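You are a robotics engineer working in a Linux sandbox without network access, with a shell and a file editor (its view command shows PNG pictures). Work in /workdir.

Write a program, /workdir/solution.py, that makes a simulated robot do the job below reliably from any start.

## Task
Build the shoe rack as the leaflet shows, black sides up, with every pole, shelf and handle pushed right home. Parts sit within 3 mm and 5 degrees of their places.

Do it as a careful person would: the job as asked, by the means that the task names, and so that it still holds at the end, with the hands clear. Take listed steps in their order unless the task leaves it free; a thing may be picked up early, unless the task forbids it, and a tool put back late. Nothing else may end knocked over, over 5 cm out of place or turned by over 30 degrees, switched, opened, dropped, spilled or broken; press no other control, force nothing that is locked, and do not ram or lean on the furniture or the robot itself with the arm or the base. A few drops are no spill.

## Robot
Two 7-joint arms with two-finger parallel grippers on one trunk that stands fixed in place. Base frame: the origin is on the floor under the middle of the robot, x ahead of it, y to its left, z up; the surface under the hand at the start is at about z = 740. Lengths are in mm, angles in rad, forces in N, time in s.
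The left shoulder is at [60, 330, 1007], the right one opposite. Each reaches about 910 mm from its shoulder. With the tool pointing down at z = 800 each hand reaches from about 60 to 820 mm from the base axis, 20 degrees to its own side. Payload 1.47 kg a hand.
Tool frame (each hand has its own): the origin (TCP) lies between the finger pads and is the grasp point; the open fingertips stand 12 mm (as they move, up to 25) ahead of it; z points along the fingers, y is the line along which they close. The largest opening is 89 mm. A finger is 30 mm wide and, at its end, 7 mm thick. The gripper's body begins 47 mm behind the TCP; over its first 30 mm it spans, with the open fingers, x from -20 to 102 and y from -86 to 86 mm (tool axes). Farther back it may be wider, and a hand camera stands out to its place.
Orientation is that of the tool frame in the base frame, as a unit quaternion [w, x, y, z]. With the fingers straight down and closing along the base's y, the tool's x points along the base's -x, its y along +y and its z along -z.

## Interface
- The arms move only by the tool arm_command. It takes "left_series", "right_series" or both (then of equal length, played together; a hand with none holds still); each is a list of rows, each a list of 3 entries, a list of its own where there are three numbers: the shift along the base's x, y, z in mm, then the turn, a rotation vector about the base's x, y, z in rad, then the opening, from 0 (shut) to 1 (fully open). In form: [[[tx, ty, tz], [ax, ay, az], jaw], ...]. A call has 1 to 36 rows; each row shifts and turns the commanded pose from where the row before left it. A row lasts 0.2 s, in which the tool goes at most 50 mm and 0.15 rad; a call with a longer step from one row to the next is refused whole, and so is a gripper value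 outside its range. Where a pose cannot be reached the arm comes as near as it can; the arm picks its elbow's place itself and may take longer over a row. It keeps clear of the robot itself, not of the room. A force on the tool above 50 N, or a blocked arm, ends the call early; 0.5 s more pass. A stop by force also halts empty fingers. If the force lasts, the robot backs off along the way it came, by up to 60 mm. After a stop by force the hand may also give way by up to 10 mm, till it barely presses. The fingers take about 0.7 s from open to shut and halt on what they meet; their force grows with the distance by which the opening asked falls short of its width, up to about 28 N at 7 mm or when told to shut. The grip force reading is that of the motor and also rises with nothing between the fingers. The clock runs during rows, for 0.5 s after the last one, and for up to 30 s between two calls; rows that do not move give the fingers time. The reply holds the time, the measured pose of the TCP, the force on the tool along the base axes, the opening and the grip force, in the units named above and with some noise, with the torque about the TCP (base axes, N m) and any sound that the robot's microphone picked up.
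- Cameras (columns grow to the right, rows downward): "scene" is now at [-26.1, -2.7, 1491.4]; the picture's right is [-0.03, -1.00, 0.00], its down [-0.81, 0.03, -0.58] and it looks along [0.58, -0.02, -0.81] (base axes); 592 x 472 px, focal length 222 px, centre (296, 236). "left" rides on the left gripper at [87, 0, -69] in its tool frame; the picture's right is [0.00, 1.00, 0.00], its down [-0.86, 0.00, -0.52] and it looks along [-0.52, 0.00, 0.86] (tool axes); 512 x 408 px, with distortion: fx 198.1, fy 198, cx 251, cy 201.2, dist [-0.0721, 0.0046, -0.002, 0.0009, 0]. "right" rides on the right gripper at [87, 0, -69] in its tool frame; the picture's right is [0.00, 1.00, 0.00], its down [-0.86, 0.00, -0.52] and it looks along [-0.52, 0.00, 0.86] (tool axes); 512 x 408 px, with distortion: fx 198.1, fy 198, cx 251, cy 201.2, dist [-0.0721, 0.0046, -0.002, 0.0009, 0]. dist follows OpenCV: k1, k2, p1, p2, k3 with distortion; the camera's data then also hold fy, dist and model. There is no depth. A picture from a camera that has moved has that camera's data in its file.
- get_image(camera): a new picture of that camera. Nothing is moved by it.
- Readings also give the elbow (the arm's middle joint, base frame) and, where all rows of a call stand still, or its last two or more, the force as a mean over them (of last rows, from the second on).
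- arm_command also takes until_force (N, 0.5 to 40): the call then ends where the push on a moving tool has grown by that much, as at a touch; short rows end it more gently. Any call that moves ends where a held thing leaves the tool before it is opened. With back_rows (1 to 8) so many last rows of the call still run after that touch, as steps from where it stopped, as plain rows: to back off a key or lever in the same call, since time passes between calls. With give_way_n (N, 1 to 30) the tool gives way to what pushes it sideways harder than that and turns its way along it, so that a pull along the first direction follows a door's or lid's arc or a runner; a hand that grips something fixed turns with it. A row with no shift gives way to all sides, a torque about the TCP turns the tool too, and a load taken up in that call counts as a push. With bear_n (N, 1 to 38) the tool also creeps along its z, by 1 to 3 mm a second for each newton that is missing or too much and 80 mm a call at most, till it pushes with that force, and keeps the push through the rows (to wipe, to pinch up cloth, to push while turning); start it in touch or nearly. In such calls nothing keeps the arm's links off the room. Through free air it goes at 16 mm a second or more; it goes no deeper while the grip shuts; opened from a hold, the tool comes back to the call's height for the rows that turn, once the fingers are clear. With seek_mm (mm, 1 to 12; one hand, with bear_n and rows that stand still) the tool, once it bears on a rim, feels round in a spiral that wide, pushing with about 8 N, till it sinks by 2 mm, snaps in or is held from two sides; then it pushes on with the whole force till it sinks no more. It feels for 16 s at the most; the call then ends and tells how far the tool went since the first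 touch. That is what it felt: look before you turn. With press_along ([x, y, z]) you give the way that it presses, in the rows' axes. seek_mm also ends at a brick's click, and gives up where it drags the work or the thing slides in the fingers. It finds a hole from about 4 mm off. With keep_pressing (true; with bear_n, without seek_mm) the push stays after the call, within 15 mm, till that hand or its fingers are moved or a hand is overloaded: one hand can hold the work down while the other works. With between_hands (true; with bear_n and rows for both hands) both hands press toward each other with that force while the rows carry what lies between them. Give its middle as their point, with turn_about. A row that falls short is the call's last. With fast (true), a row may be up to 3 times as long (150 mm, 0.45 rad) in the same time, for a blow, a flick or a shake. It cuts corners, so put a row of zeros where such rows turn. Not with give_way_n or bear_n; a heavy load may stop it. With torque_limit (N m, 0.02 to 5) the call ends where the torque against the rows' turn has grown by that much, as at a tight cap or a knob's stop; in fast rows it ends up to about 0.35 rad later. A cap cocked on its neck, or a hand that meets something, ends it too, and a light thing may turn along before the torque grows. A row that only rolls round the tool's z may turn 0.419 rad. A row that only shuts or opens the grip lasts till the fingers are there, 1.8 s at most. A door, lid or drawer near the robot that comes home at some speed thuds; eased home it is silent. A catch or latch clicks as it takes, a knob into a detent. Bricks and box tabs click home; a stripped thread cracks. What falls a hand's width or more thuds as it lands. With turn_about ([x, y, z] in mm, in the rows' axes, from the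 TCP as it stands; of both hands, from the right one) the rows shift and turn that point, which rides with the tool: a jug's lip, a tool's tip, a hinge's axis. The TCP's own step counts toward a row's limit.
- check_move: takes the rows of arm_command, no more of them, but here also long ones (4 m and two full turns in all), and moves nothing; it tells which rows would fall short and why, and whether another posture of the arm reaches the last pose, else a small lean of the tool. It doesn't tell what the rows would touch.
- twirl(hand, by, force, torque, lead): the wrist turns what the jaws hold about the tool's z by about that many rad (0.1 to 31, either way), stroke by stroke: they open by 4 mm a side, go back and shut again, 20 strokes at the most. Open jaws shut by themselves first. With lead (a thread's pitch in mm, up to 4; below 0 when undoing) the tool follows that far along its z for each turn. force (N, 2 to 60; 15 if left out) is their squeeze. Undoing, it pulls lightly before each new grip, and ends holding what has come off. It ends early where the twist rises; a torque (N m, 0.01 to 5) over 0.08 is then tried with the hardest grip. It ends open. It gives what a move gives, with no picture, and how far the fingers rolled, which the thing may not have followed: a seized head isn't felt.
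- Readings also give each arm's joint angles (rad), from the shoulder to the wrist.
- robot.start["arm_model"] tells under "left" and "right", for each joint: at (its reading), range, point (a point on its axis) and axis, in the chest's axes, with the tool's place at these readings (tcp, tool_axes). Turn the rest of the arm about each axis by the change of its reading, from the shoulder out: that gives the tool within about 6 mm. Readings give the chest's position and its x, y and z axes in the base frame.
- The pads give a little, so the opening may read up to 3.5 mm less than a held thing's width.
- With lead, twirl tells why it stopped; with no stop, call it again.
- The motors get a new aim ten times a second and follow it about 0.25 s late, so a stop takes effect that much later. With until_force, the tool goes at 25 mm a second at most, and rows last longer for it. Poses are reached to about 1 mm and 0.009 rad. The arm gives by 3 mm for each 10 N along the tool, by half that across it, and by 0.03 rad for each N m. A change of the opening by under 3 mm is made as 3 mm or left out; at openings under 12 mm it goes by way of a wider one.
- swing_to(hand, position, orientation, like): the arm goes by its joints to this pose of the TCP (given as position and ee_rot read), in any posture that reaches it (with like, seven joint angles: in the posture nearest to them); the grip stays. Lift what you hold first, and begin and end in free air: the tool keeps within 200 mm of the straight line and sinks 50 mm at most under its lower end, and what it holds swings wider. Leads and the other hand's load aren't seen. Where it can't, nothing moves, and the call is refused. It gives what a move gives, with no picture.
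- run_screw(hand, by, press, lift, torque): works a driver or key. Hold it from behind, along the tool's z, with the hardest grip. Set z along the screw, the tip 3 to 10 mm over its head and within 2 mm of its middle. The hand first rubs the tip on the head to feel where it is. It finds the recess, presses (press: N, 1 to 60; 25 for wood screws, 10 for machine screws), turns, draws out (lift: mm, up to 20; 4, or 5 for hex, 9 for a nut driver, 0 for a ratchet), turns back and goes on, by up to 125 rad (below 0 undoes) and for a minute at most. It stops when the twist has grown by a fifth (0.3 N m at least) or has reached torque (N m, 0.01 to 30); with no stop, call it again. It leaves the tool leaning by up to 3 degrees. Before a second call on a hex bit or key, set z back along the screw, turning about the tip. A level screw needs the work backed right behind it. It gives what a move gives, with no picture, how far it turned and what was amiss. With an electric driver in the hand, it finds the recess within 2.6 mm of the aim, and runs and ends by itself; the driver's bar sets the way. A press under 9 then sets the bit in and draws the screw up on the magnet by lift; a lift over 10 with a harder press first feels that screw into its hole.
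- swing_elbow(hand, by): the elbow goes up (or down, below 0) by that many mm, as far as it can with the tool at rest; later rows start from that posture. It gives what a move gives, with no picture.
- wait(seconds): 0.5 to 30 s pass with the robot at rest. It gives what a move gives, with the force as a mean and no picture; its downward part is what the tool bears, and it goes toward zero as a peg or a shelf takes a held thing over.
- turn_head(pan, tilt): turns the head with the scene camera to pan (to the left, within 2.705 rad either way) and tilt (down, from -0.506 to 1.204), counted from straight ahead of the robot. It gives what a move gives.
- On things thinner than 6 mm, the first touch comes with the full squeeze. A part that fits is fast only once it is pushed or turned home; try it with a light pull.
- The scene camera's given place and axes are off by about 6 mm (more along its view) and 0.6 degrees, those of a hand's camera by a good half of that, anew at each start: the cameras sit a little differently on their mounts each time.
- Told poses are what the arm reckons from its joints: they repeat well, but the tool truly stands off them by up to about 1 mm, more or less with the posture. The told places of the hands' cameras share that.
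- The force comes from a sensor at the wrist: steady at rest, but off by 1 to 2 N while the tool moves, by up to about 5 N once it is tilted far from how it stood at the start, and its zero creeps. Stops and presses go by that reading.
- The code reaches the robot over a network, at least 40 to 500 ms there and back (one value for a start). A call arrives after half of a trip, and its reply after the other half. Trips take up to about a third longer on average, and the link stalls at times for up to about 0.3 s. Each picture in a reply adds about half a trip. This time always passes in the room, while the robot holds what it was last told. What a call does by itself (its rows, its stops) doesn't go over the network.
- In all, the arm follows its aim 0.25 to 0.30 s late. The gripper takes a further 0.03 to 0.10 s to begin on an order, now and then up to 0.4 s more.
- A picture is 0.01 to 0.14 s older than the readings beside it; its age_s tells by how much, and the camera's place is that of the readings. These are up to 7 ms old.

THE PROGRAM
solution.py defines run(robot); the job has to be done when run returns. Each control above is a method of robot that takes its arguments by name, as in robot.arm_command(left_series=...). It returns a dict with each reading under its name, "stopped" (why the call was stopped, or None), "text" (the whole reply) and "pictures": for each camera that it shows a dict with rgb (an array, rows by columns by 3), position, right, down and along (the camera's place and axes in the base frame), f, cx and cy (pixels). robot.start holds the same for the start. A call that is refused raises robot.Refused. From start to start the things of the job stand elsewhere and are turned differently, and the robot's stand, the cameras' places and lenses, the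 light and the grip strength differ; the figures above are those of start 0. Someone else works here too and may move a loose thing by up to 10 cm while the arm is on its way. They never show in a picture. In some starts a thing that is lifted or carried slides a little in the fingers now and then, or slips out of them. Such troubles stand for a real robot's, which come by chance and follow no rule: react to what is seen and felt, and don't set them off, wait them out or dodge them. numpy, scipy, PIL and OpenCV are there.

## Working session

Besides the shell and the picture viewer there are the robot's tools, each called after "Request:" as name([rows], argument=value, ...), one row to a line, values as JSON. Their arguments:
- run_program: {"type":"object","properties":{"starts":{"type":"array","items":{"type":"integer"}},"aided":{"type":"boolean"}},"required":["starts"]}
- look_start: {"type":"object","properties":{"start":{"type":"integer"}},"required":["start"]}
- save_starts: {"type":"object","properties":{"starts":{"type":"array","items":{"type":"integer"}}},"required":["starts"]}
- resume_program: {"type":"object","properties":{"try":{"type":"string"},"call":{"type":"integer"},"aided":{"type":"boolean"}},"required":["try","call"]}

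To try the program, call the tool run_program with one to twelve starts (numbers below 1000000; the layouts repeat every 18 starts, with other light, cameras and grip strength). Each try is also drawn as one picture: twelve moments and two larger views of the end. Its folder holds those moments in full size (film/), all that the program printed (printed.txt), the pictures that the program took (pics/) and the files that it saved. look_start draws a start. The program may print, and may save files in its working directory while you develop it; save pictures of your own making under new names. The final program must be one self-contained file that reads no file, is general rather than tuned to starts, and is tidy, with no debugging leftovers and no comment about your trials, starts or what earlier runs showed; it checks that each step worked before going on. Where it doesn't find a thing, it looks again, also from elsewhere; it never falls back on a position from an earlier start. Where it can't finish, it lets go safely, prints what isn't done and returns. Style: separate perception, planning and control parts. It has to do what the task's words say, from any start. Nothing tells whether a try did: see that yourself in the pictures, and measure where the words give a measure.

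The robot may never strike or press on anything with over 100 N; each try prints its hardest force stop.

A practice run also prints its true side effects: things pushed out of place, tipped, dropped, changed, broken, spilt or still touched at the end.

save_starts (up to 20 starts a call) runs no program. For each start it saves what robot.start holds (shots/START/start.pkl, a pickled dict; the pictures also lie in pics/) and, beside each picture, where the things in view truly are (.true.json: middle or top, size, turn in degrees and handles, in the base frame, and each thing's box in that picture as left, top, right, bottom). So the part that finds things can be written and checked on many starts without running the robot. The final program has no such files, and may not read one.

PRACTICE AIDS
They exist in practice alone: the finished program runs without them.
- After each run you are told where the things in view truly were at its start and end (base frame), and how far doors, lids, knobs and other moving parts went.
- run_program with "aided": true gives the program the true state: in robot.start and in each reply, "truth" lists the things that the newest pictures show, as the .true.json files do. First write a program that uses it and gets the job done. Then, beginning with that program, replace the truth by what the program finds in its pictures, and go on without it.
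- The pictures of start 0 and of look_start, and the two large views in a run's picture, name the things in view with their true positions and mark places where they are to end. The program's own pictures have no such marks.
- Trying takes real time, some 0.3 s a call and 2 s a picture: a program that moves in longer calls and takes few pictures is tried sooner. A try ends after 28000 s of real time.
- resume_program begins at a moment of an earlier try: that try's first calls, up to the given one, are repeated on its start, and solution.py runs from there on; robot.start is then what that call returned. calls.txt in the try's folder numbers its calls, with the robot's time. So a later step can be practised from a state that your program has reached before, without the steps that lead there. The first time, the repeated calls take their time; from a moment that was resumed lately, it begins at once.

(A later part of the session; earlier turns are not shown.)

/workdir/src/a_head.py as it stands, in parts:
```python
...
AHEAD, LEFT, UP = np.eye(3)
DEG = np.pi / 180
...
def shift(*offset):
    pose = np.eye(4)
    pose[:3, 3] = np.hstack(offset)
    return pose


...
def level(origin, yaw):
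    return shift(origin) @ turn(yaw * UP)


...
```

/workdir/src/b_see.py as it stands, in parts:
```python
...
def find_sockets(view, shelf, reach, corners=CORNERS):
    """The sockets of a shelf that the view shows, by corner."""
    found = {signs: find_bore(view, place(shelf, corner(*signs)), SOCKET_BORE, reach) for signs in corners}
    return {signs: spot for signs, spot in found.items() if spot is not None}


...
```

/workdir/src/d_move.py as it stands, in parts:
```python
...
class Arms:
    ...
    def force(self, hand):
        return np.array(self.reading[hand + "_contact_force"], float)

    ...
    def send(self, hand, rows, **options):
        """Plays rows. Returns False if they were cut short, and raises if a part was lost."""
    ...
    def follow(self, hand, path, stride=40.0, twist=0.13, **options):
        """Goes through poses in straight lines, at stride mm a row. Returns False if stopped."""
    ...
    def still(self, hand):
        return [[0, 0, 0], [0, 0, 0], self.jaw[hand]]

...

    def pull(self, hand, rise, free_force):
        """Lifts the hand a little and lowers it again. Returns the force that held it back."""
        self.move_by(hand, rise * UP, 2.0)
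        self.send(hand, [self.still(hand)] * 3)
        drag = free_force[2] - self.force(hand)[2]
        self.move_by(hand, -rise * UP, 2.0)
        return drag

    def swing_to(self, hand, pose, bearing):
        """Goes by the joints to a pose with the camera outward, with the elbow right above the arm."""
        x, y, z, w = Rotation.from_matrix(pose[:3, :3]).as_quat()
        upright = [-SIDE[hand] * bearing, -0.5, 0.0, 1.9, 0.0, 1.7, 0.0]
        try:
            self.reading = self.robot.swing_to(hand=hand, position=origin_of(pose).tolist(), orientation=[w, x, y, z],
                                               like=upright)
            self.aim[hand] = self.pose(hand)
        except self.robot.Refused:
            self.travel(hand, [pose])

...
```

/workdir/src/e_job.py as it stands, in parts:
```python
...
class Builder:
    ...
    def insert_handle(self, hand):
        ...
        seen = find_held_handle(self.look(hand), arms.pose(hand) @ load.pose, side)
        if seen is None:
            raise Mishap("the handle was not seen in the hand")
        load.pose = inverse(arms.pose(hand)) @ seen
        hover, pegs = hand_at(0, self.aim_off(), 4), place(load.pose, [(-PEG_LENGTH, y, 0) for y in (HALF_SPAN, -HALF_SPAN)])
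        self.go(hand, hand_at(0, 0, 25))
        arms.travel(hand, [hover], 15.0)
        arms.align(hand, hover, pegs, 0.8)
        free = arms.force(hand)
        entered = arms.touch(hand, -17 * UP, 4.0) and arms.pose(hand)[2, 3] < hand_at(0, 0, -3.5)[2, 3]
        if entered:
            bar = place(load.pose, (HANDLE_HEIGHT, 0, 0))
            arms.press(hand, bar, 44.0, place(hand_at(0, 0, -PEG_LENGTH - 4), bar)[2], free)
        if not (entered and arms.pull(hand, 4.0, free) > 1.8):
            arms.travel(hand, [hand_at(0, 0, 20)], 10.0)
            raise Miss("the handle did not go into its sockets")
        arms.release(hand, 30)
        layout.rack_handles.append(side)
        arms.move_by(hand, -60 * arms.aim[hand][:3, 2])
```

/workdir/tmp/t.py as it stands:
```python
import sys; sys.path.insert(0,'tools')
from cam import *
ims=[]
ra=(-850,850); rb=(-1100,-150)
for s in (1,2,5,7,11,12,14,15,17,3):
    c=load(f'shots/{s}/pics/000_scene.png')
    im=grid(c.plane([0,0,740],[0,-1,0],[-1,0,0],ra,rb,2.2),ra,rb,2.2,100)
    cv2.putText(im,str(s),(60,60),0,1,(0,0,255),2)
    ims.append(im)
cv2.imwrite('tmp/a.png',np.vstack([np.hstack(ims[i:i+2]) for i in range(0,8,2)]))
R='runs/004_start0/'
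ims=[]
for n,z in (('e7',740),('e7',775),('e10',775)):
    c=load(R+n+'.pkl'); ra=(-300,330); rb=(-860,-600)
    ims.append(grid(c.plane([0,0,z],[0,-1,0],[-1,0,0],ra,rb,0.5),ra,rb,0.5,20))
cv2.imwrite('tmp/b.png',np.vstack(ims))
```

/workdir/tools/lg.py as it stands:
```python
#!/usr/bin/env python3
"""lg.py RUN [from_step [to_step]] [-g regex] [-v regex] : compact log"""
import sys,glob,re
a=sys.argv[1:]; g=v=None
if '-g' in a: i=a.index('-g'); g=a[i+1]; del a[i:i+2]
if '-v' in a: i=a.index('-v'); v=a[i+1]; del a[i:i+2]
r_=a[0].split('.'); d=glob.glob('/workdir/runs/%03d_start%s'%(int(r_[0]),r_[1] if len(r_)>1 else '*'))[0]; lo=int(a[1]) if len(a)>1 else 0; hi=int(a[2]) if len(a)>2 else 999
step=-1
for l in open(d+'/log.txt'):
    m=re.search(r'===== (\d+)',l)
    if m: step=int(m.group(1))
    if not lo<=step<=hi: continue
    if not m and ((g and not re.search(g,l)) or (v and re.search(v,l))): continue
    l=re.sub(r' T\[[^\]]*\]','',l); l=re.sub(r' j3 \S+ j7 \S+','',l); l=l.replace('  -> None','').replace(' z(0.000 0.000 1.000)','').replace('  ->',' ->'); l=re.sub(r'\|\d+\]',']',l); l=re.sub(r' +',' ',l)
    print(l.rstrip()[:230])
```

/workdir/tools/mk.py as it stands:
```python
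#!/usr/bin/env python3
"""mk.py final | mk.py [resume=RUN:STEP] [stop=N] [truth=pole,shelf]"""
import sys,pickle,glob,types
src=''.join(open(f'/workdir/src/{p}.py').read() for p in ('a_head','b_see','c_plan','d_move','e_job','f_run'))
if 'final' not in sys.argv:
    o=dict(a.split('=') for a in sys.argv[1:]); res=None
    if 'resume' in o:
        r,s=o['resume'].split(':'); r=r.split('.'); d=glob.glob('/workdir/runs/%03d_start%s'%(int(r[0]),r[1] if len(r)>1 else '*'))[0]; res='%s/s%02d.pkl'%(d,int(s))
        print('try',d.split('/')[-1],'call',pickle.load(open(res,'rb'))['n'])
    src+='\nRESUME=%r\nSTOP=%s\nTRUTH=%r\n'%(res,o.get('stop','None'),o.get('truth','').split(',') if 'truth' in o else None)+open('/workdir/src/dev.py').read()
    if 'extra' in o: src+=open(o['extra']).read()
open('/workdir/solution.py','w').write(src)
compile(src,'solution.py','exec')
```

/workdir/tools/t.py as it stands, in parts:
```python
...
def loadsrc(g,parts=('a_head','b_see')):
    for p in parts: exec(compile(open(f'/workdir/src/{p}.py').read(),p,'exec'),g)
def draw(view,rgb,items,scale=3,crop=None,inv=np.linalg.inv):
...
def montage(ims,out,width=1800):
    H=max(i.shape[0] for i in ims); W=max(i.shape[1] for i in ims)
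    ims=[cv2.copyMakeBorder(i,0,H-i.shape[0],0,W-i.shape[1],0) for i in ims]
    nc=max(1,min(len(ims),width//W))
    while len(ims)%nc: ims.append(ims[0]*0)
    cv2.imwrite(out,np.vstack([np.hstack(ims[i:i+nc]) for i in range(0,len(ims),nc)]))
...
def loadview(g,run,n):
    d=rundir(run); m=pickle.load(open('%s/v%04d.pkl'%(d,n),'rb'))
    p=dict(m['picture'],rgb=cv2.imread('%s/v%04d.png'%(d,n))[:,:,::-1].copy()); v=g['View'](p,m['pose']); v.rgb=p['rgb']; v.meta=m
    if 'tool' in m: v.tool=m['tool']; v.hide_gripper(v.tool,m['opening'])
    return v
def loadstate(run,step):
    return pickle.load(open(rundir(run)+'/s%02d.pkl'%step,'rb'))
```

```bash
cd /workdir; python3 - <<'E'
p='/workdir/src/e_job.py'; s=open(p).read()
def rep(a,b):
    global s
    assert s.count(a)==1,(s.count(a),a); s=s.replace(a,b)
rep('''        free = arms.force(hand)
        entered''','''        free = arms.steady_force(hand)
        entered''')
rep("arms.pull(hand, 4.0, free) > 1.8","arms.is_held_back(hand, free)")
open(p,'w').write(s)
p='/workdir/src/d_move.py'; s=open(p).read()
old=s[s.index('    def pull('):s.index('    def swing_to(')]
rep(old,'''    def steady_force(self, hand):
        self.send(hand, [self.still(hand)] * 4)
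        return self.force(hand)

    def is_held_back(self, hand, free_force, drag=1.4):
        """Tries what the hand holds with a light pull upward, and goes back down."""
        start, held_back = self.aim[hand], False
        for rise in (4, 7, 10):
            if not held_back:
                self.follow(hand, [shift(rise * UP) @ start], 2.0)
                held_back = free_force[2] - self.steady_force(hand)[2] > drag
        self.follow(hand, [start], 2.0)
        return held_back

''')
open(p,'w').write(s)
p='/workdir/src/dev.py'; s=open(p).read()
rep("'pull',","'steady_force',")
open(p,'w').write(s)
E
for f in runs/*/log.txt; do n=$(grep -c 'slipped' $f); if [ $n -gt 0 ]; then echo "$f"; grep -B3 'slipped' $f | cut -c1-170; fi; done | grep -v '^--' | tail -60; echo; ls -d runs/*/ | wc -l; grep -l 'grip.*' runs/*/log.txt | xargs grep -c '=====' | awk -F: '{s+=$2} END {print s}'
```

```text
runs/036_start13/log.txt
[194|320] align  -> None right at <586.5 -295.7 875.2 y4.08 z(0.423 0.033 -0.906)> F[0.2 0.2 0.4] T[-0.01, 0.06, -0.02] o23.9 j3 0.06 j7 -0.01 sw0
[195|321] grip  -> 1.600 right at <586.5 -295.7 875.1 y3.95 z(0.421 0.032 -0.907)> F[0.2 0.  0.3] T[0.01, 0.06, -0.01] o1.6 j3 0.06 j7 -0.01 sw0
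[196|323]   >> stopped in row 5 (right hand): the held thing left the tool; the commanded pose is now the measured one
[196|323] EXC Mishap('the part slipped out of the right hand')
[266|443] travel  -> None right at <423.7 -224.7 1136.0 y15.98 z(0.331 0.096 -0.939)> F[0.7 0.5 0.7] T[-0.07, 0.14, -0.02] o60.1 j3 0.10 j7 -0.07 sw-6
[267|444] grip  -> 60.100 right at <423.6 -224.8 1136.2 y15.99 z(0.332 0.096 -0.938)> F[0.7 0.4 0.7] T[-0.06, 0.15, -0.01] o60.1 j3 0.10 j7 -0.07 sw-6
[268|447]   >> stopped in row 13 (left hand): the held thing left the tool; the commanded pose is now the measured one
[268|447] EXC Mishap('the part slipped out of the left hand')
runs/038_start13/log.txt
[48|73]    HELD shelf truth-belief [ 0.3 -0.5  0.5] tilt 0 yaw 0.0
[48|73] ST [([454.0, -497.0, 804.0], 0, [780.0, 829.0])] tcp [ 248.6 -494.9  828.1] o 12.7 ff 23.4 [-0.1, 0.1, -1.0] [-0.02, 0.23, -0.01]
[50|76]   >> stopped in row 2 (right hand): the held thing left the tool; the commanded pose is now the measured one
[50|76] EXC Mishap('the part slipped out of the right hand')
[199|271]    HELD shelf truth-belief [ -5.5   0.3 -22.1] tilt 5 yaw 0.0
[199|271] ST [([445.0, -499.0, 782.0], 5, [740.0, 823.0])] tcp [ 245.7 -497.5  832.1] o 12.1 ff 23.3 [0.3, 0.3, 0.1] [0.01, -0.07, -0.04]
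[200|273]   >> stopped in row 3 (right hand): the held thing left the tool; the commanded pose is now the measured one
[200|273] EXC Mishap('the part slipped out of the right hand')
[226|304]    HELD shelf truth-belief [ -5.2  -0.1 -22.2] tilt 5 yaw 0.0
[226|304] ST [([436.0, -505.0, 782.0], 5, [740.0, 823.0])] tcp [ 236.7 -506.4  831.7] o 12.1 ff 22.7 [0.3, 0.2, -0.1] [0.07, -0.13, -0.01]
[227|306]   >> stopped in row 3 (right hand): the held thing left the tool; the commanded pose is now the measured one
[227|306] EXC Mishap('the part slipped out of the right hand')
runs/038_start3/log.txt
[166|209]    HELD shelf truth-belief [ -4.9  -0.2 -21.7] tilt 5 yaw -1.0
[166|209] ST [([493.0, -456.0, 782.0], 5, [740.0, 825.0])] tcp [ 294.3 -451.5  832. ] o 11.9 ff 24.4 [0.3, 0.1, -0.2] [-0.01, -0.06, 0.03]
[167|211]   >> stopped in row 3 (right hand): the held thing left the tool; the commanded pose is now the measured one
[167|211] EXC Mishap('the part slipped out of the right hand')
[192|238]    HELD shelf truth-belief [ -5.3   0.5 -20.2] tilt 5 yaw -2.0
[192|238] ST [([474.0, -453.0, 781.0], 5, [740.0, 822.0])] tcp [ 275.  -448.5  831.7] o 11.9 ff 25.3 [0.4, -0.2, 0.1] [0.1, -0.06, 0.02]
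[193|240]   >> stopped in row 3 (right hand): the held thing left the tool; the commanded pose is now the measured one
[193|240] EXC Mishap('the part slipped out of the right hand')
runs/039_start13/log.txt
[87|134] ST [(array([206.,  -2., -22.]), 0, 0.0, array([-46.,   1.]))] tcp [ 326.7 -495.2 1125.9] o 13.9 ff 22.8 [0.0, 0.1, -0.6] [-0.01, 0.26, -0.01]
[88|136]   >> heard: thud
[88|136]   >> stopped in row 4 (right hand): the held thing left the tool; the commanded pose is now the measured one
[88|136] EXC Mishap('the part slipped out of the right hand')
runs/042_start16/log.txt
[499|791] touch  -> True right at <323.9 -478.1 783.4 y-89.55 z(0.307 0.007 -0.952)> F[0.2 0.5 0.5] T[-0.09, 0.06, -0.01] o22.8 j3 -0.61 j7 0.66 sw9
[500|793] grip  -> 16.100 right at <324.1 -478.2 783.3 y-89.64 z(0.303 0.005 -0.953)> F[-0.1  1.2  2.9] T[-0.09, 0.26, -0.03] o16.1 j3 -0.60 j7 0.67 sw9
[502|796]   >> stopped in row 4 (right hand): the held thing left the tool; the commanded pose is now the measured one
[502|796] EXC Mishap('the part slipped out of the right hand')
runs/042_start9/log.txt
[202|304] align  -> None right at <526.4 -315.5 874.5 y-1.25 z(0.088 -0.005 -0.996)> F[-0.3  0.4  0.2] T[-0.06, -0.02, 0.01] o24.1 j3 0.18 j7 0.08 sw1
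[203|305] grip  -> 1.700 right at <526.6 -315.5 874.5 y-1.26 z(0.080 -0.003 -0.997)> F[-0.2  0.4  0.2] T[-0.04, -0.02, 0.02] o1.7 j3 0.18 j7 0.08 sw1
[204|308]   >> stopped in row 9 (right hand): the held thing left the tool; the commanded pose is now the measured one
[204|308] EXC Mishap('the part slipped out of the right hand')
[210|315] align  -> None right at <526.9 -316.4 874.7 y-0.79 z(0.088 -0.005 -0.996)> F[-0.2  0.5  0.2] T[-0.07, -0.02, 0.01] o24.1 j3 0.17 j7 0.07 sw1
[211|317] grip  -> 1.700 right at <526.9 -316.4 874.8 y-0.79 z(0.088 -0.005 -0.996)> F[-0.2  0.3  0.3] T[-0.04, -0.03, 0.0] o1.7 j3 0.17 j7 0.07 sw1
[212|318]   >> stopped in row 5 (right hand): the held thing left the tool; the commanded pose is now the measured one
[212|318] EXC Mishap('the part slipped out of the right hand')

66
528
```

```bash
cd /workdir; python3 tools/mk.py
```

```text
(no output)
```

Request:
run_program(starts=[36,37,38,39,43,47,53,49,50,51,40,41], aided=true)

```text
start 36: the program ran to its end; ended at 1318 s after 705 calls; force stops 0; side effects: none; picture: runs/045_start36/film.png
truly, at the start (base frame, mm): cloth shelf middle [461.0, -37.0, 763.0], turned -90.0 degrees; cloth shelf middle [470.0, 460.0, 763.0], turned 1.0 degrees; cloth shelf middle [473.0, -503.0, 763.0], turned -1.0 degrees; steel pole middle [667.0, 102.0, 825.0], turned -86.0 degrees; steel pole middle [674.0, 52.0, 825.0], turned -86.0 degrees; steel pole middle [675.0, 5.0, 825.0], turned -86.0 degrees; steel pole middle [679.0, -46.0, 825.0], turned -86.0 degrees; sleeved panel middle [525.0, 258.0, 812.0], turned -88.0 degrees; sleeved panel middle [470.0, -299.0, 812.0], turned -90.0 degrees; steel pole middle [683.0, -96.0, 825.0], turned -86.0 degrees; steel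 pole middle [689.0, -144.0, 825.0], turned -86.0 degrees; steel pole middle [694.0, -197.0, 825.0], turned -86.0 degrees; steel pole middle [698.0, -245.0, 825.0], turned -86.0 degrees; sleeved panel middle [524.0, 308.0, 812.0], turned -88.0 degrees; sleeved panel middle [470.0, -349.0, 812.0], turned -90.0 degrees; rack handle middle [279.0, 130.0, 748.0], turned -1.0 degrees
truly, at the end (base frame, mm): cloth shelf middle [465.0, -38.0, 763.0], turned -90.0 degrees; cloth shelf middle [465.0, -38.0, 934.0], turned -90.0 degrees; cloth shelf middle [464.0, -38.0, 1105.0], turned 90.0 degrees; sleeved panel middle [466.0, 164.0, 846.0], turned -90.0 degrees; sleeved panel middle [465.0, -241.0, 846.0], turned -90.0 degrees; steel pole middle [363.0, -241.0, 1019.0], turned -157.0 degrees; sleeved panel middle [466.0, 164.0, 1017.0], turned -90.0 degrees; sleeved panel middle [465.0, -241.0, 1017.0], turned -90.0 degrees; rack handle middle [465.0, 164.0, 1152.0], turned 90.0 degrees; rack handle middle [464.0, -241.0, 1151.0], turned -90.0 degrees
NOT DONE []
calls 705 clock 1317.4 cpu 24

start 37: the program ran to its end; ended at 1222 s after 759 calls; force stops 0; side effects: none; picture: runs/045_start37/film.png
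truly, at the start (base frame, mm): cloth shelf middle [529.0, -8.0, 763.0], turned -88.0 degrees; cloth shelf middle [494.0, 447.0, 763.0], turned 0.0 degrees; cloth shelf middle [534.0, -512.0, 763.0], turned 0.0 degrees; steel pole middle [695.0, 181.0, 825.0], turned -92.0 degrees; steel pole middle [696.0, 131.0, 825.0], turned -92.0 degrees; steel pole middle [692.0, 83.0, 825.0], turned -92.0 degrees; steel pole middle [690.0, 33.0, 825.0], turned -92.0 degrees; sleeved panel middle [543.0, 250.0, 812.0], turned -90.0 degrees; sleeved panel middle [654.0, -283.0, 812.0], turned -83.0 degrees; steel pole middle [689.0, -17.0, 825.0], turned -92.0 degrees; steel pole middle [690.0, -65.0, 825.0], turned -92.0 degrees; steel pole middle [689.0, -119.0, 825.0], turned -92.0 degrees; steel pole middle [687.0, -167.0, 825.0], turned -92.0 degrees; sleeved panel middle [543.0, 300.0, 812.0], turned -90.0 degrees; sleeved panel middle [660.0, -333.0, 812.0], turned -83.0 degrees; rack handle middle [346.0, 129.0, 748.0], turned 3.0 degrees
truly, at the end (base frame, mm): cloth shelf middle [530.0, -10.0, 763.0], turned -88.0 degrees; cloth shelf middle [529.0, -10.0, 934.0], turned -88.0 degrees; cloth shelf middle [529.0, -10.0, 1105.0], turned 92.0 degrees; sleeved panel middle [523.0, 192.0, 846.0], turned -88.0 degrees; sleeved panel middle [536.0, -213.0, 846.0], turned -88.0 degrees; steel pole middle [637.0, -209.0, 848.0], turned -152.0 degrees; steel pole middle [434.0, -215.0, 1019.0], turned -78.0 degrees; sleeved panel middle [523.0, 192.0, 1017.0], turned -88.0 degrees; sleeved panel middle [535.0, -212.0, 1017.0], turned -88.0 degrees; rack handle middle [523.0, 192.0, 1152.0], turned 92.0 degrees; rack handle middle [535.0, -212.0, 1151.0], turned -88.0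 degrees
NOT DONE []
calls 759 clock 1222.1 cpu 24

start 38: the program ran to its end; ended at 1302 s after 731 calls; force stops 0; side effects: none; picture: runs/045_start38/film.png
truly, at the start (base frame, mm): cloth shelf middle [501.0, -74.0, 763.0], turned -92.0 degrees; cloth shelf middle [471.0, 409.0, 763.0], turned 0.0 degrees; cloth shelf middle [472.0, -548.0, 763.0], turned 3.0 degrees; steel pole middle [663.0, 73.0, 825.0], turned -91.0 degrees; steel pole middle [665.0, 22.0, 825.0], turned -91.0 degrees; steel pole middle [662.0, -25.0, 825.0], turned -91.0 degrees; steel pole middle [661.0, -76.0, 825.0], turned -91.0 degrees; sleeved panel middle [476.0, 186.0, 812.0], turned -94.0 degrees; sleeved panel middle [494.0, -333.0, 812.0], turned -92.0 degrees; steel pole middle [660.0, -126.0, 825.0], turned -91.0 degrees; steel pole middle [662.0, -174.0, 825.0], turned -91.0 degrees; steel pole middle [663.0, -228.0, 825.0], turned -91.0 degrees; steel pole middle [662.0, -276.0, 825.0], turned -91.0 degrees; sleeved panel middle [480.0, 236.0, 812.0], turned -94.0 degrees; sleeved panel middle [492.0, -383.0, 812.0], turned -92.0 degrees; rack handle middle [293.0, 71.0, 748.0], turned 0.0 degrees
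truly, at the end (base frame, mm): cloth shelf middle [504.0, -75.0, 763.0], turned -91.0 degrees; cloth shelf middle [504.0, -75.0, 934.0], turned -91.0 degrees; cloth shelf middle [503.0, -75.0, 1105.0], turned 89.0 degrees; sleeved panel middle [509.0, 127.0, 846.0], turned -91.0 degrees; sleeved panel middle [498.0, -278.0, 846.0], turned -91.0 degrees; steel pole middle [397.0, -275.0, 1019.0], turned -92.0 degrees; sleeved panel middle [508.0, 126.0, 1017.0], turned -91.0 degrees; sleeved panel middle [499.0, -277.0, 1017.0], turned -91.0 degrees; rack handle middle [508.0, 127.0, 1152.0], turned 89.0 degrees; rack handle middle [498.0, -277.0, 1151.0], turned -91.0 degrees
NOT DONE []
calls 731 clock 1302.2 cpu 24

start 39: the program ran to its end; ended at 1093 s after 723 calls; force stops 0; side effects: none; picture: runs/045_start39/film.png
truly, at the start (base frame, mm): cloth shelf middle [482.0, 37.0, 763.0], turned -92.0 degrees; cloth shelf middle [468.0, 514.0, 763.0], turned 1.0 degrees; cloth shelf middle [504.0, -453.0, 763.0], turned -1.0 degrees; steel pole middle [689.0, 180.0, 825.0], turned -94.0 degrees; steel pole middle [688.0, 130.0, 825.0], turned -94.0 degrees; steel pole middle [682.0, 83.0, 825.0], turned -94.0 degrees; steel pole middle [679.0, 32.0, 825.0], turned -94.0 degrees; sleeved panel middle [549.0, 298.0, 812.0], turned -92.0 degrees; sleeved panel middle [533.0, -240.0, 812.0], turned -88.0 degrees; steel pole middle [675.0, -18.0, 825.0], turned -94.0 degrees; steel pole middle [675.0, -66.0, 825.0], turned -94.0 degrees; steel pole middle [672.0, -120.0, 825.0], turned -94.0 degrees; steel pole middle [669.0, -167.0, 825.0], turned -94.0 degrees; sleeved panel middle [550.0, 348.0, 812.0], turned -92.0 degrees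; sleeved panel middle [534.0, -290.0, 812.0], turned -88.0 degrees; rack handle middle [281.0, 183.0, 748.0], turned 6.0 degrees
truly, at the end (base frame, mm): cloth shelf middle [485.0, 36.0, 763.0], turned -92.0 degrees; cloth shelf middle [485.0, 36.0, 934.0], turned -92.0 degrees; cloth shelf middle [484.0, 36.0, 1105.0], turned 88.0 degrees; sleeved panel middle [492.0, 239.0, 846.0], turned -92.0 degrees; sleeved panel middle [479.0, -166.0, 846.0], turned -92.0 degrees; steel pole middle [377.0, -163.0, 1019.0], turned -115.0 degrees; sleeved panel middle [492.0, 239.0, 1017.0], turned -92.0 degrees; sleeved panel middle [478.0, -165.0, 1017.0], turned -92.0 degrees; rack handle middle [491.0, 238.0, 1152.0], turned 88.0 degrees; rack handle middle [478.0, -166.0, 1151.0], turned -92.0 degrees
(step 18 call 646) right handle: the handle was no longer where it had been seen
NOT DONE []
calls 723 clock 1093.2 cpu 25

start 43: the program ran to its end; ended at 1071 s after 723 calls; force stops 0; side effects: none; picture: runs/045_start43/film.png
truly, at the start (base frame, mm): cloth shelf middle [477.0, -14.0, 763.0], turned -93.0 degrees; cloth shelf middle [475.0, 455.0, 763.0], turned 0.0 degrees; cloth shelf middle [486.0, -493.0, 763.0], turned 0.0 degrees; steel pole middle [647.0, 117.0, 825.0], turned -71.0 degrees; steel pole middle [665.0, 70.0, 825.0], turned -71.0 degrees; steel pole middle [678.0, 25.0, 825.0], turned -71.0 degrees; steel pole middle [695.0, -23.0, 825.0], turned -71.0 degrees; sleeved panel middle [500.0, 247.0, 812.0], turned -85.0 degrees; sleeved panel middle [507.0, -289.0, 812.0], turned -85.0 degrees; steel pole middle [711.0, -70.0, 825.0], turned -71.0 degrees; steel pole middle [729.0, -115.0, 825.0], turned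 -71.0 degrees; steel pole middle [748.0, -166.0, 825.0], turned -71.0 degrees; steel pole middle [763.0, -211.0, 825.0], turned -71.0 degrees; sleeved panel middle [496.0, 296.0, 812.0], turned -85.0 degrees; sleeved panel middle [512.0, -339.0, 812.0], turned -85.0 degrees; rack handle middle [267.0, 124.0, 748.0], turned 0.0 degrees
truly, at the end (base frame, mm): cloth shelf middle [478.0, -19.0, 763.0], turned -92.0 degrees; cloth shelf middle [478.0, -19.0, 934.0], turned -92.0 degrees; cloth shelf middle [477.0, -19.0, 1105.0], turned 88.0 degrees; sleeved panel middle [486.0, 183.0, 846.0], turned -93.0 degrees; sleeved panel middle [469.0, -222.0, 846.0], turned -92.0 degrees; steel pole middle [368.0, -217.0, 1019.0], turned -49.0 degrees; sleeved panel middle [486.0, 183.0, 1017.0], turned -93.0 degrees; sleeved panel middle [470.0, -221.0, 1017.0], turned -92.0 degrees; rack handle middle [486.0, 183.0, 1152.0], turned 88.0 degrees; rack handle middle [469.0, -221.0, 1151.0], turned -92.0 degrees
(step 14 call 443) right panel on shelf 2: the part slipped out of the right hand
NOT DONE []
calls 723 clock 1070.7 cpu 25

start 47: the program ran to its end; ended at 1152 s after 752 calls; force stops 0; side effects: none; picture: runs/045_start47/film.png
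truly, at the start (base frame, mm): cloth shelf middle [474.0, -136.0, 763.0], turned -90.0 degrees; cloth shelf middle [481.0, 337.0, 763.0], turned -1.0 degrees; cloth shelf middle [504.0, -596.0, 763.0], turned 4.0 degrees; steel pole middle [683.0, 42.0, 825.0], turned -91.0 degrees; steel pole middle [685.0, -9.0, 825.0], turned -91.0 degrees; steel pole middle [682.0, -56.0, 825.0], turned -91.0 degrees; steel pole middle [681.0, -107.0, 825.0], turned -91.0 degrees; sleeved panel middle [552.0, 136.0, 812.0], turned -91.0 degrees; sleeved panel middle [522.0, -382.0, 812.0], turned -91.0 degrees; steel pole middle [680.0, -157.0, 825.0], turned -91.0 degrees; steel pole middle [682.0, -205.0, 825.0], turned -91.0 degrees; steel pole middle [682.0, -259.0, 825.0], turned -91.0 degrees; steel pole middle [681.0, -307.0, 825.0], turned -91.0 degrees; sleeved panel middle [553.0, 186.0, 812.0], turned -91.0 degrees; sleeved panel middle [522.0, -432.0, 812.0], turned -91.0 degrees; rack handle middle [282.0, 2.0, 748.0], turned -6.0 degrees
truly, at the end (base frame, mm): cloth shelf middle [475.0, -137.0, 763.0], turned -90.0 degrees; cloth shelf middle [475.0, -137.0, 934.0], turned -90.0 degrees; cloth shelf middle [474.0, -137.0, 1105.0], turned 90.0 degrees; sleeved panel middle [474.0, 65.0, 846.0], turned -90.0 degrees; sleeved panel middle [475.0, -340.0, 846.0], turned -90.0 degrees; sleeved panel middle [474.0, 66.0, 1017.0], turned -90.0 degrees; sleeved panel middle [476.0, -339.0, 1017.0], turned -90.0 degrees; rack handle middle [474.0, 66.0, 1152.0], turned 90.0 degrees; rack handle middle [475.0, -339.0, 1151.0], turned -90.0 degrees
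NOT DONE []
calls 752 clock 1151.7 cpu 24

start 53: the program ran to its end; ended at 580 s after 358 calls; force stops 0; side effects: none; picture: runs/045_start53/film.png
truly, at the start (base frame, mm): cloth shelf middle [530.0, -120.0, 763.0], turned -90.0 degrees; cloth shelf middle [529.0, 360.0, 763.0], turned 1.0 degrees; cloth shelf middle [632.0, -586.0, 763.0], turned -1.0 degrees; steel pole middle [686.0, 28.0, 825.0], turned -79.0 degrees; steel pole middle [699.0, -21.0, 825.0], turned -79.0 degrees; steel pole middle [705.0, -68.0, 825.0], turned -79.0 degrees; steel pole middle [715.0, -118.0, 825.0], turned -79.0 degrees; sleeved panel middle [569.0, 153.0, 812.0], turned -94.0 degrees; sleeved panel middle [624.0, -386.0, 812.0], turned -92.0 degrees; steel pole middle [725.0, -167.0, 825.0], turned -79.0 degrees; steel pole middle [737.0, -214.0, 825.0], turned -79.0 degrees; steel pole middle [749.0, -266.0, 825.0], turned -79.0 degrees; steel pole middle [758.0, -313.0, 825.0], turned -79.0 degrees; sleeved panel middle [572.0, 203.0, 812.0], turned -94.0 degrees; sleeved panel middle [622.0, -436.0, 812.0], turned -92.0 degrees; rack handle middle [337.0, 23.0, 748.0], turned 9.0 degrees
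truly, at the end (base frame, mm): cloth shelf middle [532.0, -119.0, 763.0], turned -90.0 degrees; cloth shelf middle [532.0, -119.0, 934.0], turned -90.0 degrees; cloth shelf middle [632.0, -586.0, 763.0], turned -1.0 degrees; steel pole middle [687.0, 27.0, 825.0], turned -79.0 degrees; steel pole middle [699.0, -21.0, 825.0], turned -79.0 degrees; steel pole middle [633.0, 83.0, 848.0], turned -56.0 degrees; sleeved panel middle [532.0, 83.0, 846.0], turned -90.0 degrees; sleeved panel middle [533.0, -322.0, 846.0], turned -90.0 degrees; steel pole middle [749.0, -266.0, 825.0], turned -79.0 degrees; steel pole middle [758.0, -313.0, 825.0], turned -79.0 degrees; sleeved panel middle [572.0, 203.0, 812.0], turned -94.0 degrees; sleeved panel middle [622.0, -436.0, 812.0], turned -92.0 degrees; rack handle middle [337.0, 23.0, 748.0], turned 9.0 degrees; rack handle middle [334.0, -228.0, 748.0], turned -4.0 degrees
(step 10 call 327) front left pole on shelf 2: the left arm did not get to where it was sent
(step 10 call 331) front left pole on shelf 2: the left arm did not get to where it was sent
(step 10 call 335) front left pole on shelf 2: the left arm did not get to where it was sent
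(step 10 call 339) front left pole on shelf 2: the left arm did not get to where it was sent
(step 10 call 343) front left pole on shelf 2: the left arm did not get to where it was sent
(step 10 call 347) front left pole on shelf 2: the left arm did not get to where it was sent
(step 10 call 351) front left pole on shelf 2: the left arm did not get to where it was sent
NOT DONE ['front left pole on shelf 2']
calls 358 clock 580.1 cpu 15

start 49: the program ran to its end; ended at 1100 s after 726 calls; force stops 0; side effects: none; picture: runs/045_start49/film.png
truly, at the start (base frame, mm): cloth shelf middle [510.0, -30.0, 763.0], turned -94.0 degrees; cloth shelf middle [441.0, 461.0, 763.0], turned 2.0 degrees; cloth shelf middle [454.0, -497.0, 763.0], turned 0.0 degrees; steel pole middle [676.0, 124.0, 825.0], turned -82.0 degrees; steel pole middle [686.0, 74.0, 825.0], turned -82.0 degrees; steel pole middle [690.0, 27.0, 825.0], turned -82.0 degrees; steel pole middle [696.0, -23.0, 825.0], turned -82.0 degrees; sleeved panel middle [487.0, 245.0, 812.0], turned -99.0 degrees; sleeved panel middle [612.0, -294.0, 812.0], turned -86.0 degrees; steel pole middle [703.0, -73.0, 825.0], turned -82.0 degrees; steel pole middle [712.0, -120.0, 825.0], turned -82.0 degrees; steel pole middle [721.0, -173.0, 825.0], turned -82.0 degrees; steel pole middle [727.0, -221.0, 825.0], turned -82.0 degrees; sleeved panel middle [494.0, 294.0, 812.0], turned -99.0 degrees; sleeved panel middle [615.0, -344.0, 812.0], turned -86.0 degrees; rack handle middle [286.0, 122.0, 748.0], turned -9.0 degrees
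truly, at the end (base frame, mm): cloth shelf middle [512.0, -35.0, 763.0], turned -94.0 degrees; cloth shelf middle [512.0, -35.0, 934.0], turned -94.0 degrees; cloth shelf middle [511.0, -35.0, 1105.0], turned 86.0 degrees; sleeved panel middle [524.0, 168.0, 846.0], turned -93.0 degrees; sleeved panel middle [498.0, -236.0, 846.0], turned -94.0 degrees; steel pole middle [398.0, -230.0, 1019.0], turned -130.0 degrees; sleeved panel middle [524.0, 167.0, 1017.0], turned -94.0 degrees; sleeved panel middle [499.0, -236.0, 1017.0], turned -93.0 degrees; rack handle middle [524.0, 167.0, 1152.0], turned 86.0 degrees; rack handle middle [499.0, -237.0, 1151.0], turned -94.0 degrees
NOT DONE []
calls 726 clock 1100.3 cpu 24

start 50: the program ran to its end; ended at 1208 s after 727 calls; force stops 0; side effects: none; picture: runs/045_start50/film.png
truly, at the start (base frame, mm): cloth shelf middle [488.0, 80.0, 763.0], turned -98.0 degrees; cloth shelf middle [475.0, 555.0, 763.0], turned 0.0 degrees; cloth shelf middle [456.0, -394.0, 763.0], turned 4.0 degrees; steel pole middle [705.0, 163.0, 825.0], turned -94.0 degrees; steel pole middle [704.0, 112.0, 825.0], turned -94.0 degrees; steel pole middle [698.0, 65.0, 825.0], turned -94.0 degrees; steel pole middle [694.0, 15.0, 825.0], turned -94.0 degrees; sleeved panel middle [465.0, 359.0, 812.0], turned -92.0 degrees; sleeved panel middle [484.0, -181.0, 812.0], turned -92.0 degrees; steel pole middle [690.0, -35.0, 825.0], turned -94.0 degrees; steel pole middle [690.0, -83.0, 825.0], turned -94.0 degrees; steel pole middle [687.0, -137.0, 825.0], turned -94.0 degrees; steel pole middle [683.0, -185.0, 825.0], turned -94.0 degrees; sleeved panel middle [467.0, 409.0, 812.0], turned -92.0 degrees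; sleeved panel middle [483.0, -231.0, 812.0], turned -92.0 degrees; rack handle middle [279.0, 196.0, 748.0], turned 0.0 degrees
truly, at the end (base frame, mm): cloth shelf middle [489.0, 81.0, 763.0], turned -98.0 degrees; cloth shelf middle [489.0, 81.0, 934.0], turned -98.0 degrees; cloth shelf middle [489.0, 81.0, 1105.0], turned 82.0 degrees; sleeved panel middle [517.0, 282.0, 846.0], turned -98.0 degrees; sleeved panel middle [462.0, -120.0, 846.0], turned -98.0 degrees; steel pole middle [361.0, -105.0, 1019.0], turned -124.0 degrees; sleeved panel middle [517.0, 282.0, 1017.0], turned -98.0 degrees; sleeved panel middle [461.0, -119.0, 1017.0], turned -98.0 degrees; rack handle middle [517.0, 282.0, 1152.0], turned 82.0 degrees; rack handle middle [461.0, -119.0, 1151.0], turned -98.0 degrees
NOT DONE []
calls 727 clock 1207.4 cpu 24

start 51: the program ran to its end; ended at 1069 s after 750 calls; force stops 0; side effects: none; picture: runs/045_start51/film.png
truly, at the start (base frame, mm): cloth shelf middle [467.0, 98.0, 763.0], turned -91.0 degrees; cloth shelf middle [446.0, 572.0, 763.0], turned 1.0 degrees; cloth shelf middle [556.0, -379.0, 763.0], turned -1.0 degrees; steel pole middle [692.0, 140.0, 825.0], turned -94.0 degrees; steel pole middle [690.0, 90.0, 825.0], turned -94.0 degrees; steel pole middle [684.0, 43.0, 825.0], turned -94.0 degrees; steel pole middle [681.0, -8.0, 825.0], turned -94.0 degrees; sleeved panel middle [514.0, 358.0, 812.0], turned -88.0 degrees; sleeved panel middle [500.0, -185.0, 812.0], turned -90.0 degrees; steel pole middle [677.0, -58.0, 825.0], turned -94.0 degrees; steel pole middle [676.0, -106.0, 825.0], turned -94.0 degrees; steel pole middle [673.0, -160.0, 825.0], turned -95.0 degrees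; steel pole middle [669.0, -208.0, 825.0], turned -94.0 degrees; sleeved panel middle [512.0, 408.0, 812.0], turned -88.0 degrees; sleeved panel middle [500.0, -235.0, 812.0], turned -90.0 degrees; rack handle middle [270.0, 186.0, 748.0], turned 1.0 degrees
truly, at the end (base frame, mm): cloth shelf middle [469.0, 99.0, 763.0], turned -91.0 degrees; cloth shelf middle [469.0, 99.0, 934.0], turned -91.0 degrees; cloth shelf middle [469.0, 99.0, 1105.0], turned 89.0 degrees; sleeved panel middle [472.0, 301.0, 846.0], turned -91.0 degrees; sleeved panel middle [468.0, -104.0, 846.0], turned -91.0 degrees; steel pole middle [365.0, -102.0, 1019.0], turned -123.0 degrees; sleeved panel middle [471.0, 301.0, 1017.0], turned -90.0 degrees; sleeved panel middle [467.0, -102.0, 1017.0], turned -91.0 degrees; rack handle middle [471.0, 301.0, 1152.0], turned 89.0 degrees; rack handle middle [466.0, -104.0, 1151.0], turned -91.0 degrees
(step 7 call 201) right panel on shelf 1: the part slipped out of the right hand
(step 15 call 489) left panel on shelf 2: the part slipped out of the left hand
NOT DONE []
calls 750 clock 1069.1 cpu 25

start 40: the program ran to its end; ended at 597 s after 360 calls; force stops 0; side effects: none; picture: runs/045_start40/film.png
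truly, at the start (base frame, mm): cloth shelf middle [484.0, -45.0, 763.0], turned -90.0 degrees; cloth shelf middle [479.0, 466.0, 763.0], turned 1.0 degrees; cloth shelf middle [490.0, -511.0, 763.0], turned 0.0 degrees; steel pole middle [683.0, 124.0, 825.0], turned -93.0 degrees; steel pole middle [683.0, 73.0, 825.0], turned -92.0 degrees; steel pole middle [678.0, 26.0, 825.0], turned -92.0 degrees; steel pole middle [676.0, -25.0, 825.0], turned -92.0 degrees; sleeved panel middle [494.0, 240.0, 812.0], turned -98.0 degrees; sleeved panel middle [458.0, -301.0, 812.0], turned -91.0 degrees; steel pole middle [674.0, -75.0, 825.0], turned -92.0 degrees; steel pole middle [675.0, -123.0, 825.0], turned -92.0 degrees; steel pole middle [674.0, -177.0, 825.0], turned -93.0 degrees; steel pole middle [672.0, -225.0, 825.0], turned -92.0 degrees; sleeved panel middle [501.0, 290.0, 812.0], turned -98.0 degrees; sleeved panel middle [457.0, -351.0, 812.0], turned -91.0 degrees; rack handle middle [294.0, 97.0, 748.0], turned -4.0 degrees
truly, at the end (base frame, mm): cloth shelf middle [487.0, -45.0, 763.0], turned -89.0 degrees; cloth shelf middle [479.0, 466.0, 763.0], turned 1.0 degrees; cloth shelf middle [490.0, -511.0, 763.0], turned 0.0 degrees; steel pole middle [683.0, 123.0, 825.0], turned -93.0 degrees; steel pole middle [683.0, 73.0, 825.0], turned -93.0 degrees; steel pole middle [586.0, 159.0, 849.0], turned -34.0 degrees; steel pole middle [383.0, 157.0, 850.0], turned -61.0 degrees; sleeved panel middle [485.0, 158.0, 846.0], turned -90.0 degrees; sleeved panel middle [489.0, -247.0, 846.0], turned -90.0 degrees; steel pole middle [387.0, -248.0, 849.0], turned -150.0 degrees; steel pole middle [590.0, -246.0, 849.0], turned -151.0 degrees; steel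 pole middle [673.0, -177.0, 825.0], turned -93.0 degrees; steel pole middle [671.0, -225.0, 825.0], turned -93.0 degrees; sleeved panel middle [501.0, 290.0, 812.0], turned -98.0 degrees; sleeved panel middle [457.0, -351.0, 812.0], turned -91.0 degrees; rack handle middle [294.0, 97.0, 748.0], turned -4.0 degrees
(step 9 call 235) shelf 2: the shelf was no longer where it had been seen
(step 9 call 254) shelf 2: the shelf was no longer where it had been seen
(step 9 call 274) shelf 2: the shelf was no longer where it had been seen
(step 9 call 294) shelf 2: the shelf was no longer where it had been seen
(step 9 call 316) shelf 2: the shelf was no longer where it had been seen
(step 9 call 335) shelf 2: the shelf was no longer where it had been seen
(step 9 call 355) shelf 2: the shelf was no longer where it had been seen
NOT DONE ['shelf 2']
calls 360 clock 596.8 cpu 17

start 41: the program ran to its end; ended at 1158 s after 737 calls; force stops 0; side effects: none; picture: runs/045_start41/film.png
truly, at the start (base frame, mm): cloth shelf middle [486.0, -18.0, 763.0], turned -89.0 degrees; cloth shelf middle [475.0, 455.0, 763.0], turned 0.0 degrees; cloth shelf middle [662.0, -508.0, 763.0], turned -179.0 degrees; steel pole middle [648.0, 176.0, 825.0], turned -90.0 degrees; steel pole middle [650.0, 125.0, 825.0], turned -90.0 degrees; steel pole middle [648.0, 78.0, 825.0], turned -90.0 degrees; steel pole middle [648.0, 27.0, 825.0], turned -90.0 degrees; sleeved panel middle [562.0, 248.0, 812.0], turned -97.0 degrees; sleeved panel middle [480.0, -287.0, 812.0], turned -85.0 degrees; steel pole middle [648.0, -23.0, 825.0], turned -90.0 degrees; steel pole middle [650.0, -71.0, 825.0], turned -90.0 degrees; steel pole middle [651.0, -125.0, 825.0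], turned -90.0 degrees; steel pole middle [651.0, -173.0, 825.0], turned -90.0 degrees; sleeved panel middle [568.0, 298.0, 812.0], turned -97.0 degrees; sleeved panel middle [485.0, -336.0, 812.0], turned -85.0 degrees; rack handle middle [301.0, 123.0, 748.0], turned 3.0 degrees
truly, at the end (base frame, mm): cloth shelf middle [490.0, -21.0, 763.0], turned -89.0 degrees; cloth shelf middle [490.0, -21.0, 934.0], turned -89.0 degrees; cloth shelf middle [490.0, -21.0, 1105.0], turned -89.0 degrees; sleeved panel middle [488.0, 182.0, 846.0], turned -89.0 degrees; sleeved panel middle [493.0, -223.0, 846.0], turned -89.0 degrees; steel pole middle [391.0, -225.0, 1019.0], turned -92.0 degrees; sleeved panel middle [487.0, 181.0, 1017.0], turned -89.0 degrees; sleeved panel middle [493.0, -222.0, 1017.0], turned -89.0 degrees; rack handle middle [487.0, 182.0, 1152.0], turned 91.0 degrees; rack handle middle [492.0, -223.0, 1151.0], turned -89.0 degrees
NOT DONE []
calls 737 clock 1157.9 cpu 24
```

```bash
cd /workdir; python3 tools/lg.py 45.53 10 10 | cut -c1-200 | head -34; python3 tools/lg.py 45.40 9 9 | cut -c1-200 | sed -n 14,40p;  python3 tools/lg.py 45.39 18 18 -g 'find_|view|EXC' | head -12
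```

```text
[321] ===== 10 front left pole on shelf 2
[321] route [(300, -559, 1180)] gap 9 stretch 492
[322] travel right at <422.7 -439.8 1085.4 y-21.33 z(0.046 -0.005 -0.999)> F[ 0.3 -0.3 0.1] o0.0 sw-2
[323] travel right at <299.8 -558.4 1179.1 y-43.58 z(-0.001 0.003 -1.000)> F[ 0.6 -0.6 -0.2] o0.0 sw7
[323] best_stance -> (-0.501, (0.175, 8))
[324] grip -> 24.000 left at <544.8 78.7 991.4 y-27.43 z(0.075 -0.039 -0.996)> F[-0.7 0. 0.2] o24.0 sw18
[324] route [(544, 78, 1031), (698, -19, 1031), (698, -19, 939)] gap 10 stretch 631
[325] >> left hand out of reach, approached as far as the arm can: row 11 (row 11: joint 1 at its end (1 is at the shoulder); short by 9.0 mm and 0.035 rad)
[326] >> left hand out of reach, approached as far as the arm can: row 1 (row 1: joint 1 at its end (1 is at the shoulder); short by 18.0 mm and 0.052 rad)
[327] >> left hand out of reach, approached as far as the arm can: row 1 (row 1: joint 1 at its end (1 is at the shoulder); short by 35.0 mm and 0.105 rad)
[327] EXC Mishap('the left arm did not get to where it was sent')
[327] ===== 10 front left pole on shelf 2
[327] best_stance -> (-0.501, (0.175, 8))
[328] grip -> 24.000 left at <696.9 -18.0 973.7 y-28.77 z(0.242 -0.134 -0.961)> F[-0.5 0. 0.1] o24.0 sw79
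[328] route [(698, -19, 939)] gap 12 stretch 631
[329] >> left hand out of reach, approached as far as the arm can: row 1 (row 1: joint 1 at its end (1 is at the shoulder); short by 33.0 mm and 0.105 rad)
[330] >> left hand out of reach, approached as far as the arm can: row 1 (row 1: joint 1 at its end (1 is at the shoulder); short by 32.0 mm and 0.105 rad)
[331] >> left hand out of reach, approached as far as the arm can: row 1 (row 1: joint 1 at its end (1 is at the shoulder); short by 31.0 mm and 0.087 rad)
[331] EXC Mishap('the left arm did not get to where it was sent')
[331] ===== 10 front left pole on shelf 2
[331] best_stance -> (-0.501, (0.175, 8))
[332] grip -> 24.000 left at <695.3 -17.3 969.0 y-28.87 z(0.235 -0.128 -0.964)> F[-0.7 0. 0.1] o24.0 sw79
[332] route [(698, -19, 939)] gap 12 stretch 631
[333] >> left hand out of reach, approached as far as the arm can: row 1 (row 1: joint 1 at its end (1 is at the shoulder); short by 29.0 mm and 0.087 rad)
[334] >> left hand out of reach, approached as far as the arm can: row 1 (row 1: joint 1 at its end (1 is at the shoulder); short by 28.0 mm and 0.087 rad)
[335] >> left hand out of reach, approached as far as the arm can: row 1 (row 1: joint 1 at its end (1 is at the shoulder); short by 27.0 mm and 0.087 rad)
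[335] EXC Mishap('the left arm did not get to where it was sent')
[335] ===== 10 front left pole on shelf 2
[335] best_stance -> (-0.501, (0.175, 8))
[336] grip -> 24.000 left at <695.1 -16.5 965.7 y-28.83 z(0.225 -0.128 -0.966)> F[-0.5 0. 0. ] o24.0 sw79
[336] route [(698, -19, 939)] gap 12 stretch 631
[337] >> left hand out of reach, approached as far as the arm can: row 1 (row 1: joint 1 at its end (1 is at the shoulder); short by 26.0 mm and 0.087 rad)
[338] >> left hand out of reach, approached as far as the arm can: row 1 (row 1: joint 1 at its end (1 is at the shoulder); short by 24.0 mm and 0.087 rad)
[339] >> left hand out of reach, approached as far as the arm can: row 1 (row 1: joint 1 at its end (1 is at the shoulder); short by 25.0 mm and 0.087 rad)
[224] find_sockets -> {}
[224] find_held_shelf
[224] end_is_on_poles -> False
[225] view 225 left
[225] find_on_table -> (<486.2 -46.5 740.0 y0.44>, 0.804)
[225] find_shelf_outline -> (<486.2 -46.6 740.0 y0.43>, 0.622)
[225] find_rack_end -> (<486.0 -45.8 740.0 y0.10>, 0.981)
[225] track_rack -> 1.549
[225] route [(300, 394, 1180)] gap 198 stretch 454
[226] travel left at <353.0 279.6 1163.6 y-4.79 z(0.170 -0.045 -0.984)> F[ 0.1 -0.5 0.3] o60.0 sw-0
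[227] travel left at <299.3 394.8 1180.3 y15.17 z(-0.001 -0.004 -1.000)> F[-0.1 0.2 0.4] o60.0 sw13
[227] route [(267, 445, 890)] gap 83 stretch 454
[228] travel left at <282.8 419.7 1035.2 y52.70 z(0.039 0.128 -0.991)> F[0. 0.5 0.5] o60.0 sw1
[229] travel left at <266.2 444.7 889.9 y90.87 z(-0.008 0.255 -0.967)> F[0.2 0.6 0.5] o60.0 sw-11
[230] view 230 left
[230] find_on_table -> (<467.1 464.3 740.0 y90.60>, 0.622)
[230] find_shelf_outline -> (<479.4 464.5 740.0 y90.39>, 0.350)
[230] find_sockets -> {(-1, 1):[278.1 360.7 786. ], (1, 1):[275.9 564.4 786. ]}
[230] find_shelf -> (<480.0 464.9 740.0 y90.63>, {(-1, 1):[278.1 360.7 786. ], (1, 1):[275.9 564.4 786. ]})
[230] best_hold -> <0.0 207.7 47.4 y0.00 z(0.000 -0.259 -0.966)>
[231] grip -> 22.700 left at <265.8 444.7 889.6 y90.79 z(-0.007 0.255 -0.967)> F[0.1 0.8 0.5] o22.7 sw-11
[231] route [(267, 463, 809)] gap 42 stretch 180
[232] travel left at <266.6 462.7 808.6 y90.77 z(0.257 -0.002 -0.966)> F[0.2 0.3 0.1] o22.7 sw32
[233] >> left hand out of reach, approached as far as the arm can: row 1
[233] raise_elbow left at <266.6 463.0 808.9 y90.86 z(0.255 -0.001 -0.967)> F[0.1 0.3 0.2] o22.7 sw31
[234] >> left hand out of reach, approached as far as the arm can: row 1
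[234] raise_elbow left at <266.6 463.1 808.9 y90.86 z(0.255 -0.001 -0.967)> F[0.1 0.3 0.2] o22.7 sw31
[635] ===== 18 right handle
[644] view 644 right
[644] find_on_table -> (<268.3 -125.7 748.5 y10.24>, 0.782)
[644] find_handle -> <268.3 -125.7 748.5 y10.24>
[646] view 646 right
[646] find_on_table -> (<266.3 -125.4 748.5 y10.23>, 0.520)
[646] find_handle
[646] EXC Mishap('the handle was no longer where it had been seen')
[646] ===== 18 right handle
[655] view 655 right
[655] find_on_table -> (<267.4 -125.6 748.5 y10.30>, 0.759)
[655] find_handle -> <267.4 -125.6 748.5 y10.30>
```

```bash
cd /workdir; cat > tmp/x.py <<'E'
import sys; sys.path.insert(0,'tools')
from t import *
G=globals(); loadsrc(G)
np.set_printoptions(precision=2,suppress=True)
V=loadview(G,'45.40',235); sh=level((480,464.9,740),90.63*DEG)
print(find_sockets(V,sh,2,[(1,1)]),find_sockets(V,sh,6,[(1,1)]))
ims=[draw(V,V.rgb,[(functools.partial(shelf_outline,open_sockets=[(1,1)]),sh)],2)]
V=loadview(G,'45.39',646); ims.append(draw(V,V.rgb,[(handle_outline,level((266.3,-125.4,748.5),10.23*DEG))],2))
montage(ims,'tmp/a.png',2100)
S=loadstate('45.53',10); print(S['start']['arm_model']['left']['range']); print(S['reading']['left_joint angles'])
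E
python3 tmp/x.py; grep -n 'j3' runs/045_start53/log.txt | grep -A12 '\[310|' | grep left | cut -c1-200 | tail -5; cat tools/kin.py | head -60
```

```text
{} {}
[[-3.05433, 3.05433], [-2.02458, 2.05949], [-3.05433, 3.05433], [-0.05236, 3.15905], [-3.05433, 3.05433], [-1.65806, 3.10669], [-3.05433, 3.05433]]
[2.69, -0.321, -2.082, 1.768, -0.316, 1.143, 0.218]
import numpy as np
from scipy.spatial.transform import Rotation as Rot
def fk(m,q):
    R=np.eye(3); t=np.zeros(3); ax=[];pt=[]
    for a,p,at,qq in zip(m['axis'],m['point'],m['at'],q):
        a=np.array(a)/np.linalg.norm(a); p=np.array(p)
        ax.append(R@a); pt.append(R@p+t)
        r=Rot.from_rotvec(a*(qq-at)).as_matrix()
        t=R@(p-r@p)+t; R=R@r
    tcp=R@np.array(m['tcp'])+t
    J=np.array([np.r_[np.cross(a,tcp-p),a] for a,p in zip(ax,pt)]).T
    return tcp+[0,0,1007],R@np.array(m['tool_axes']).T,J,np.array(pt)+[0,0,1007]
```

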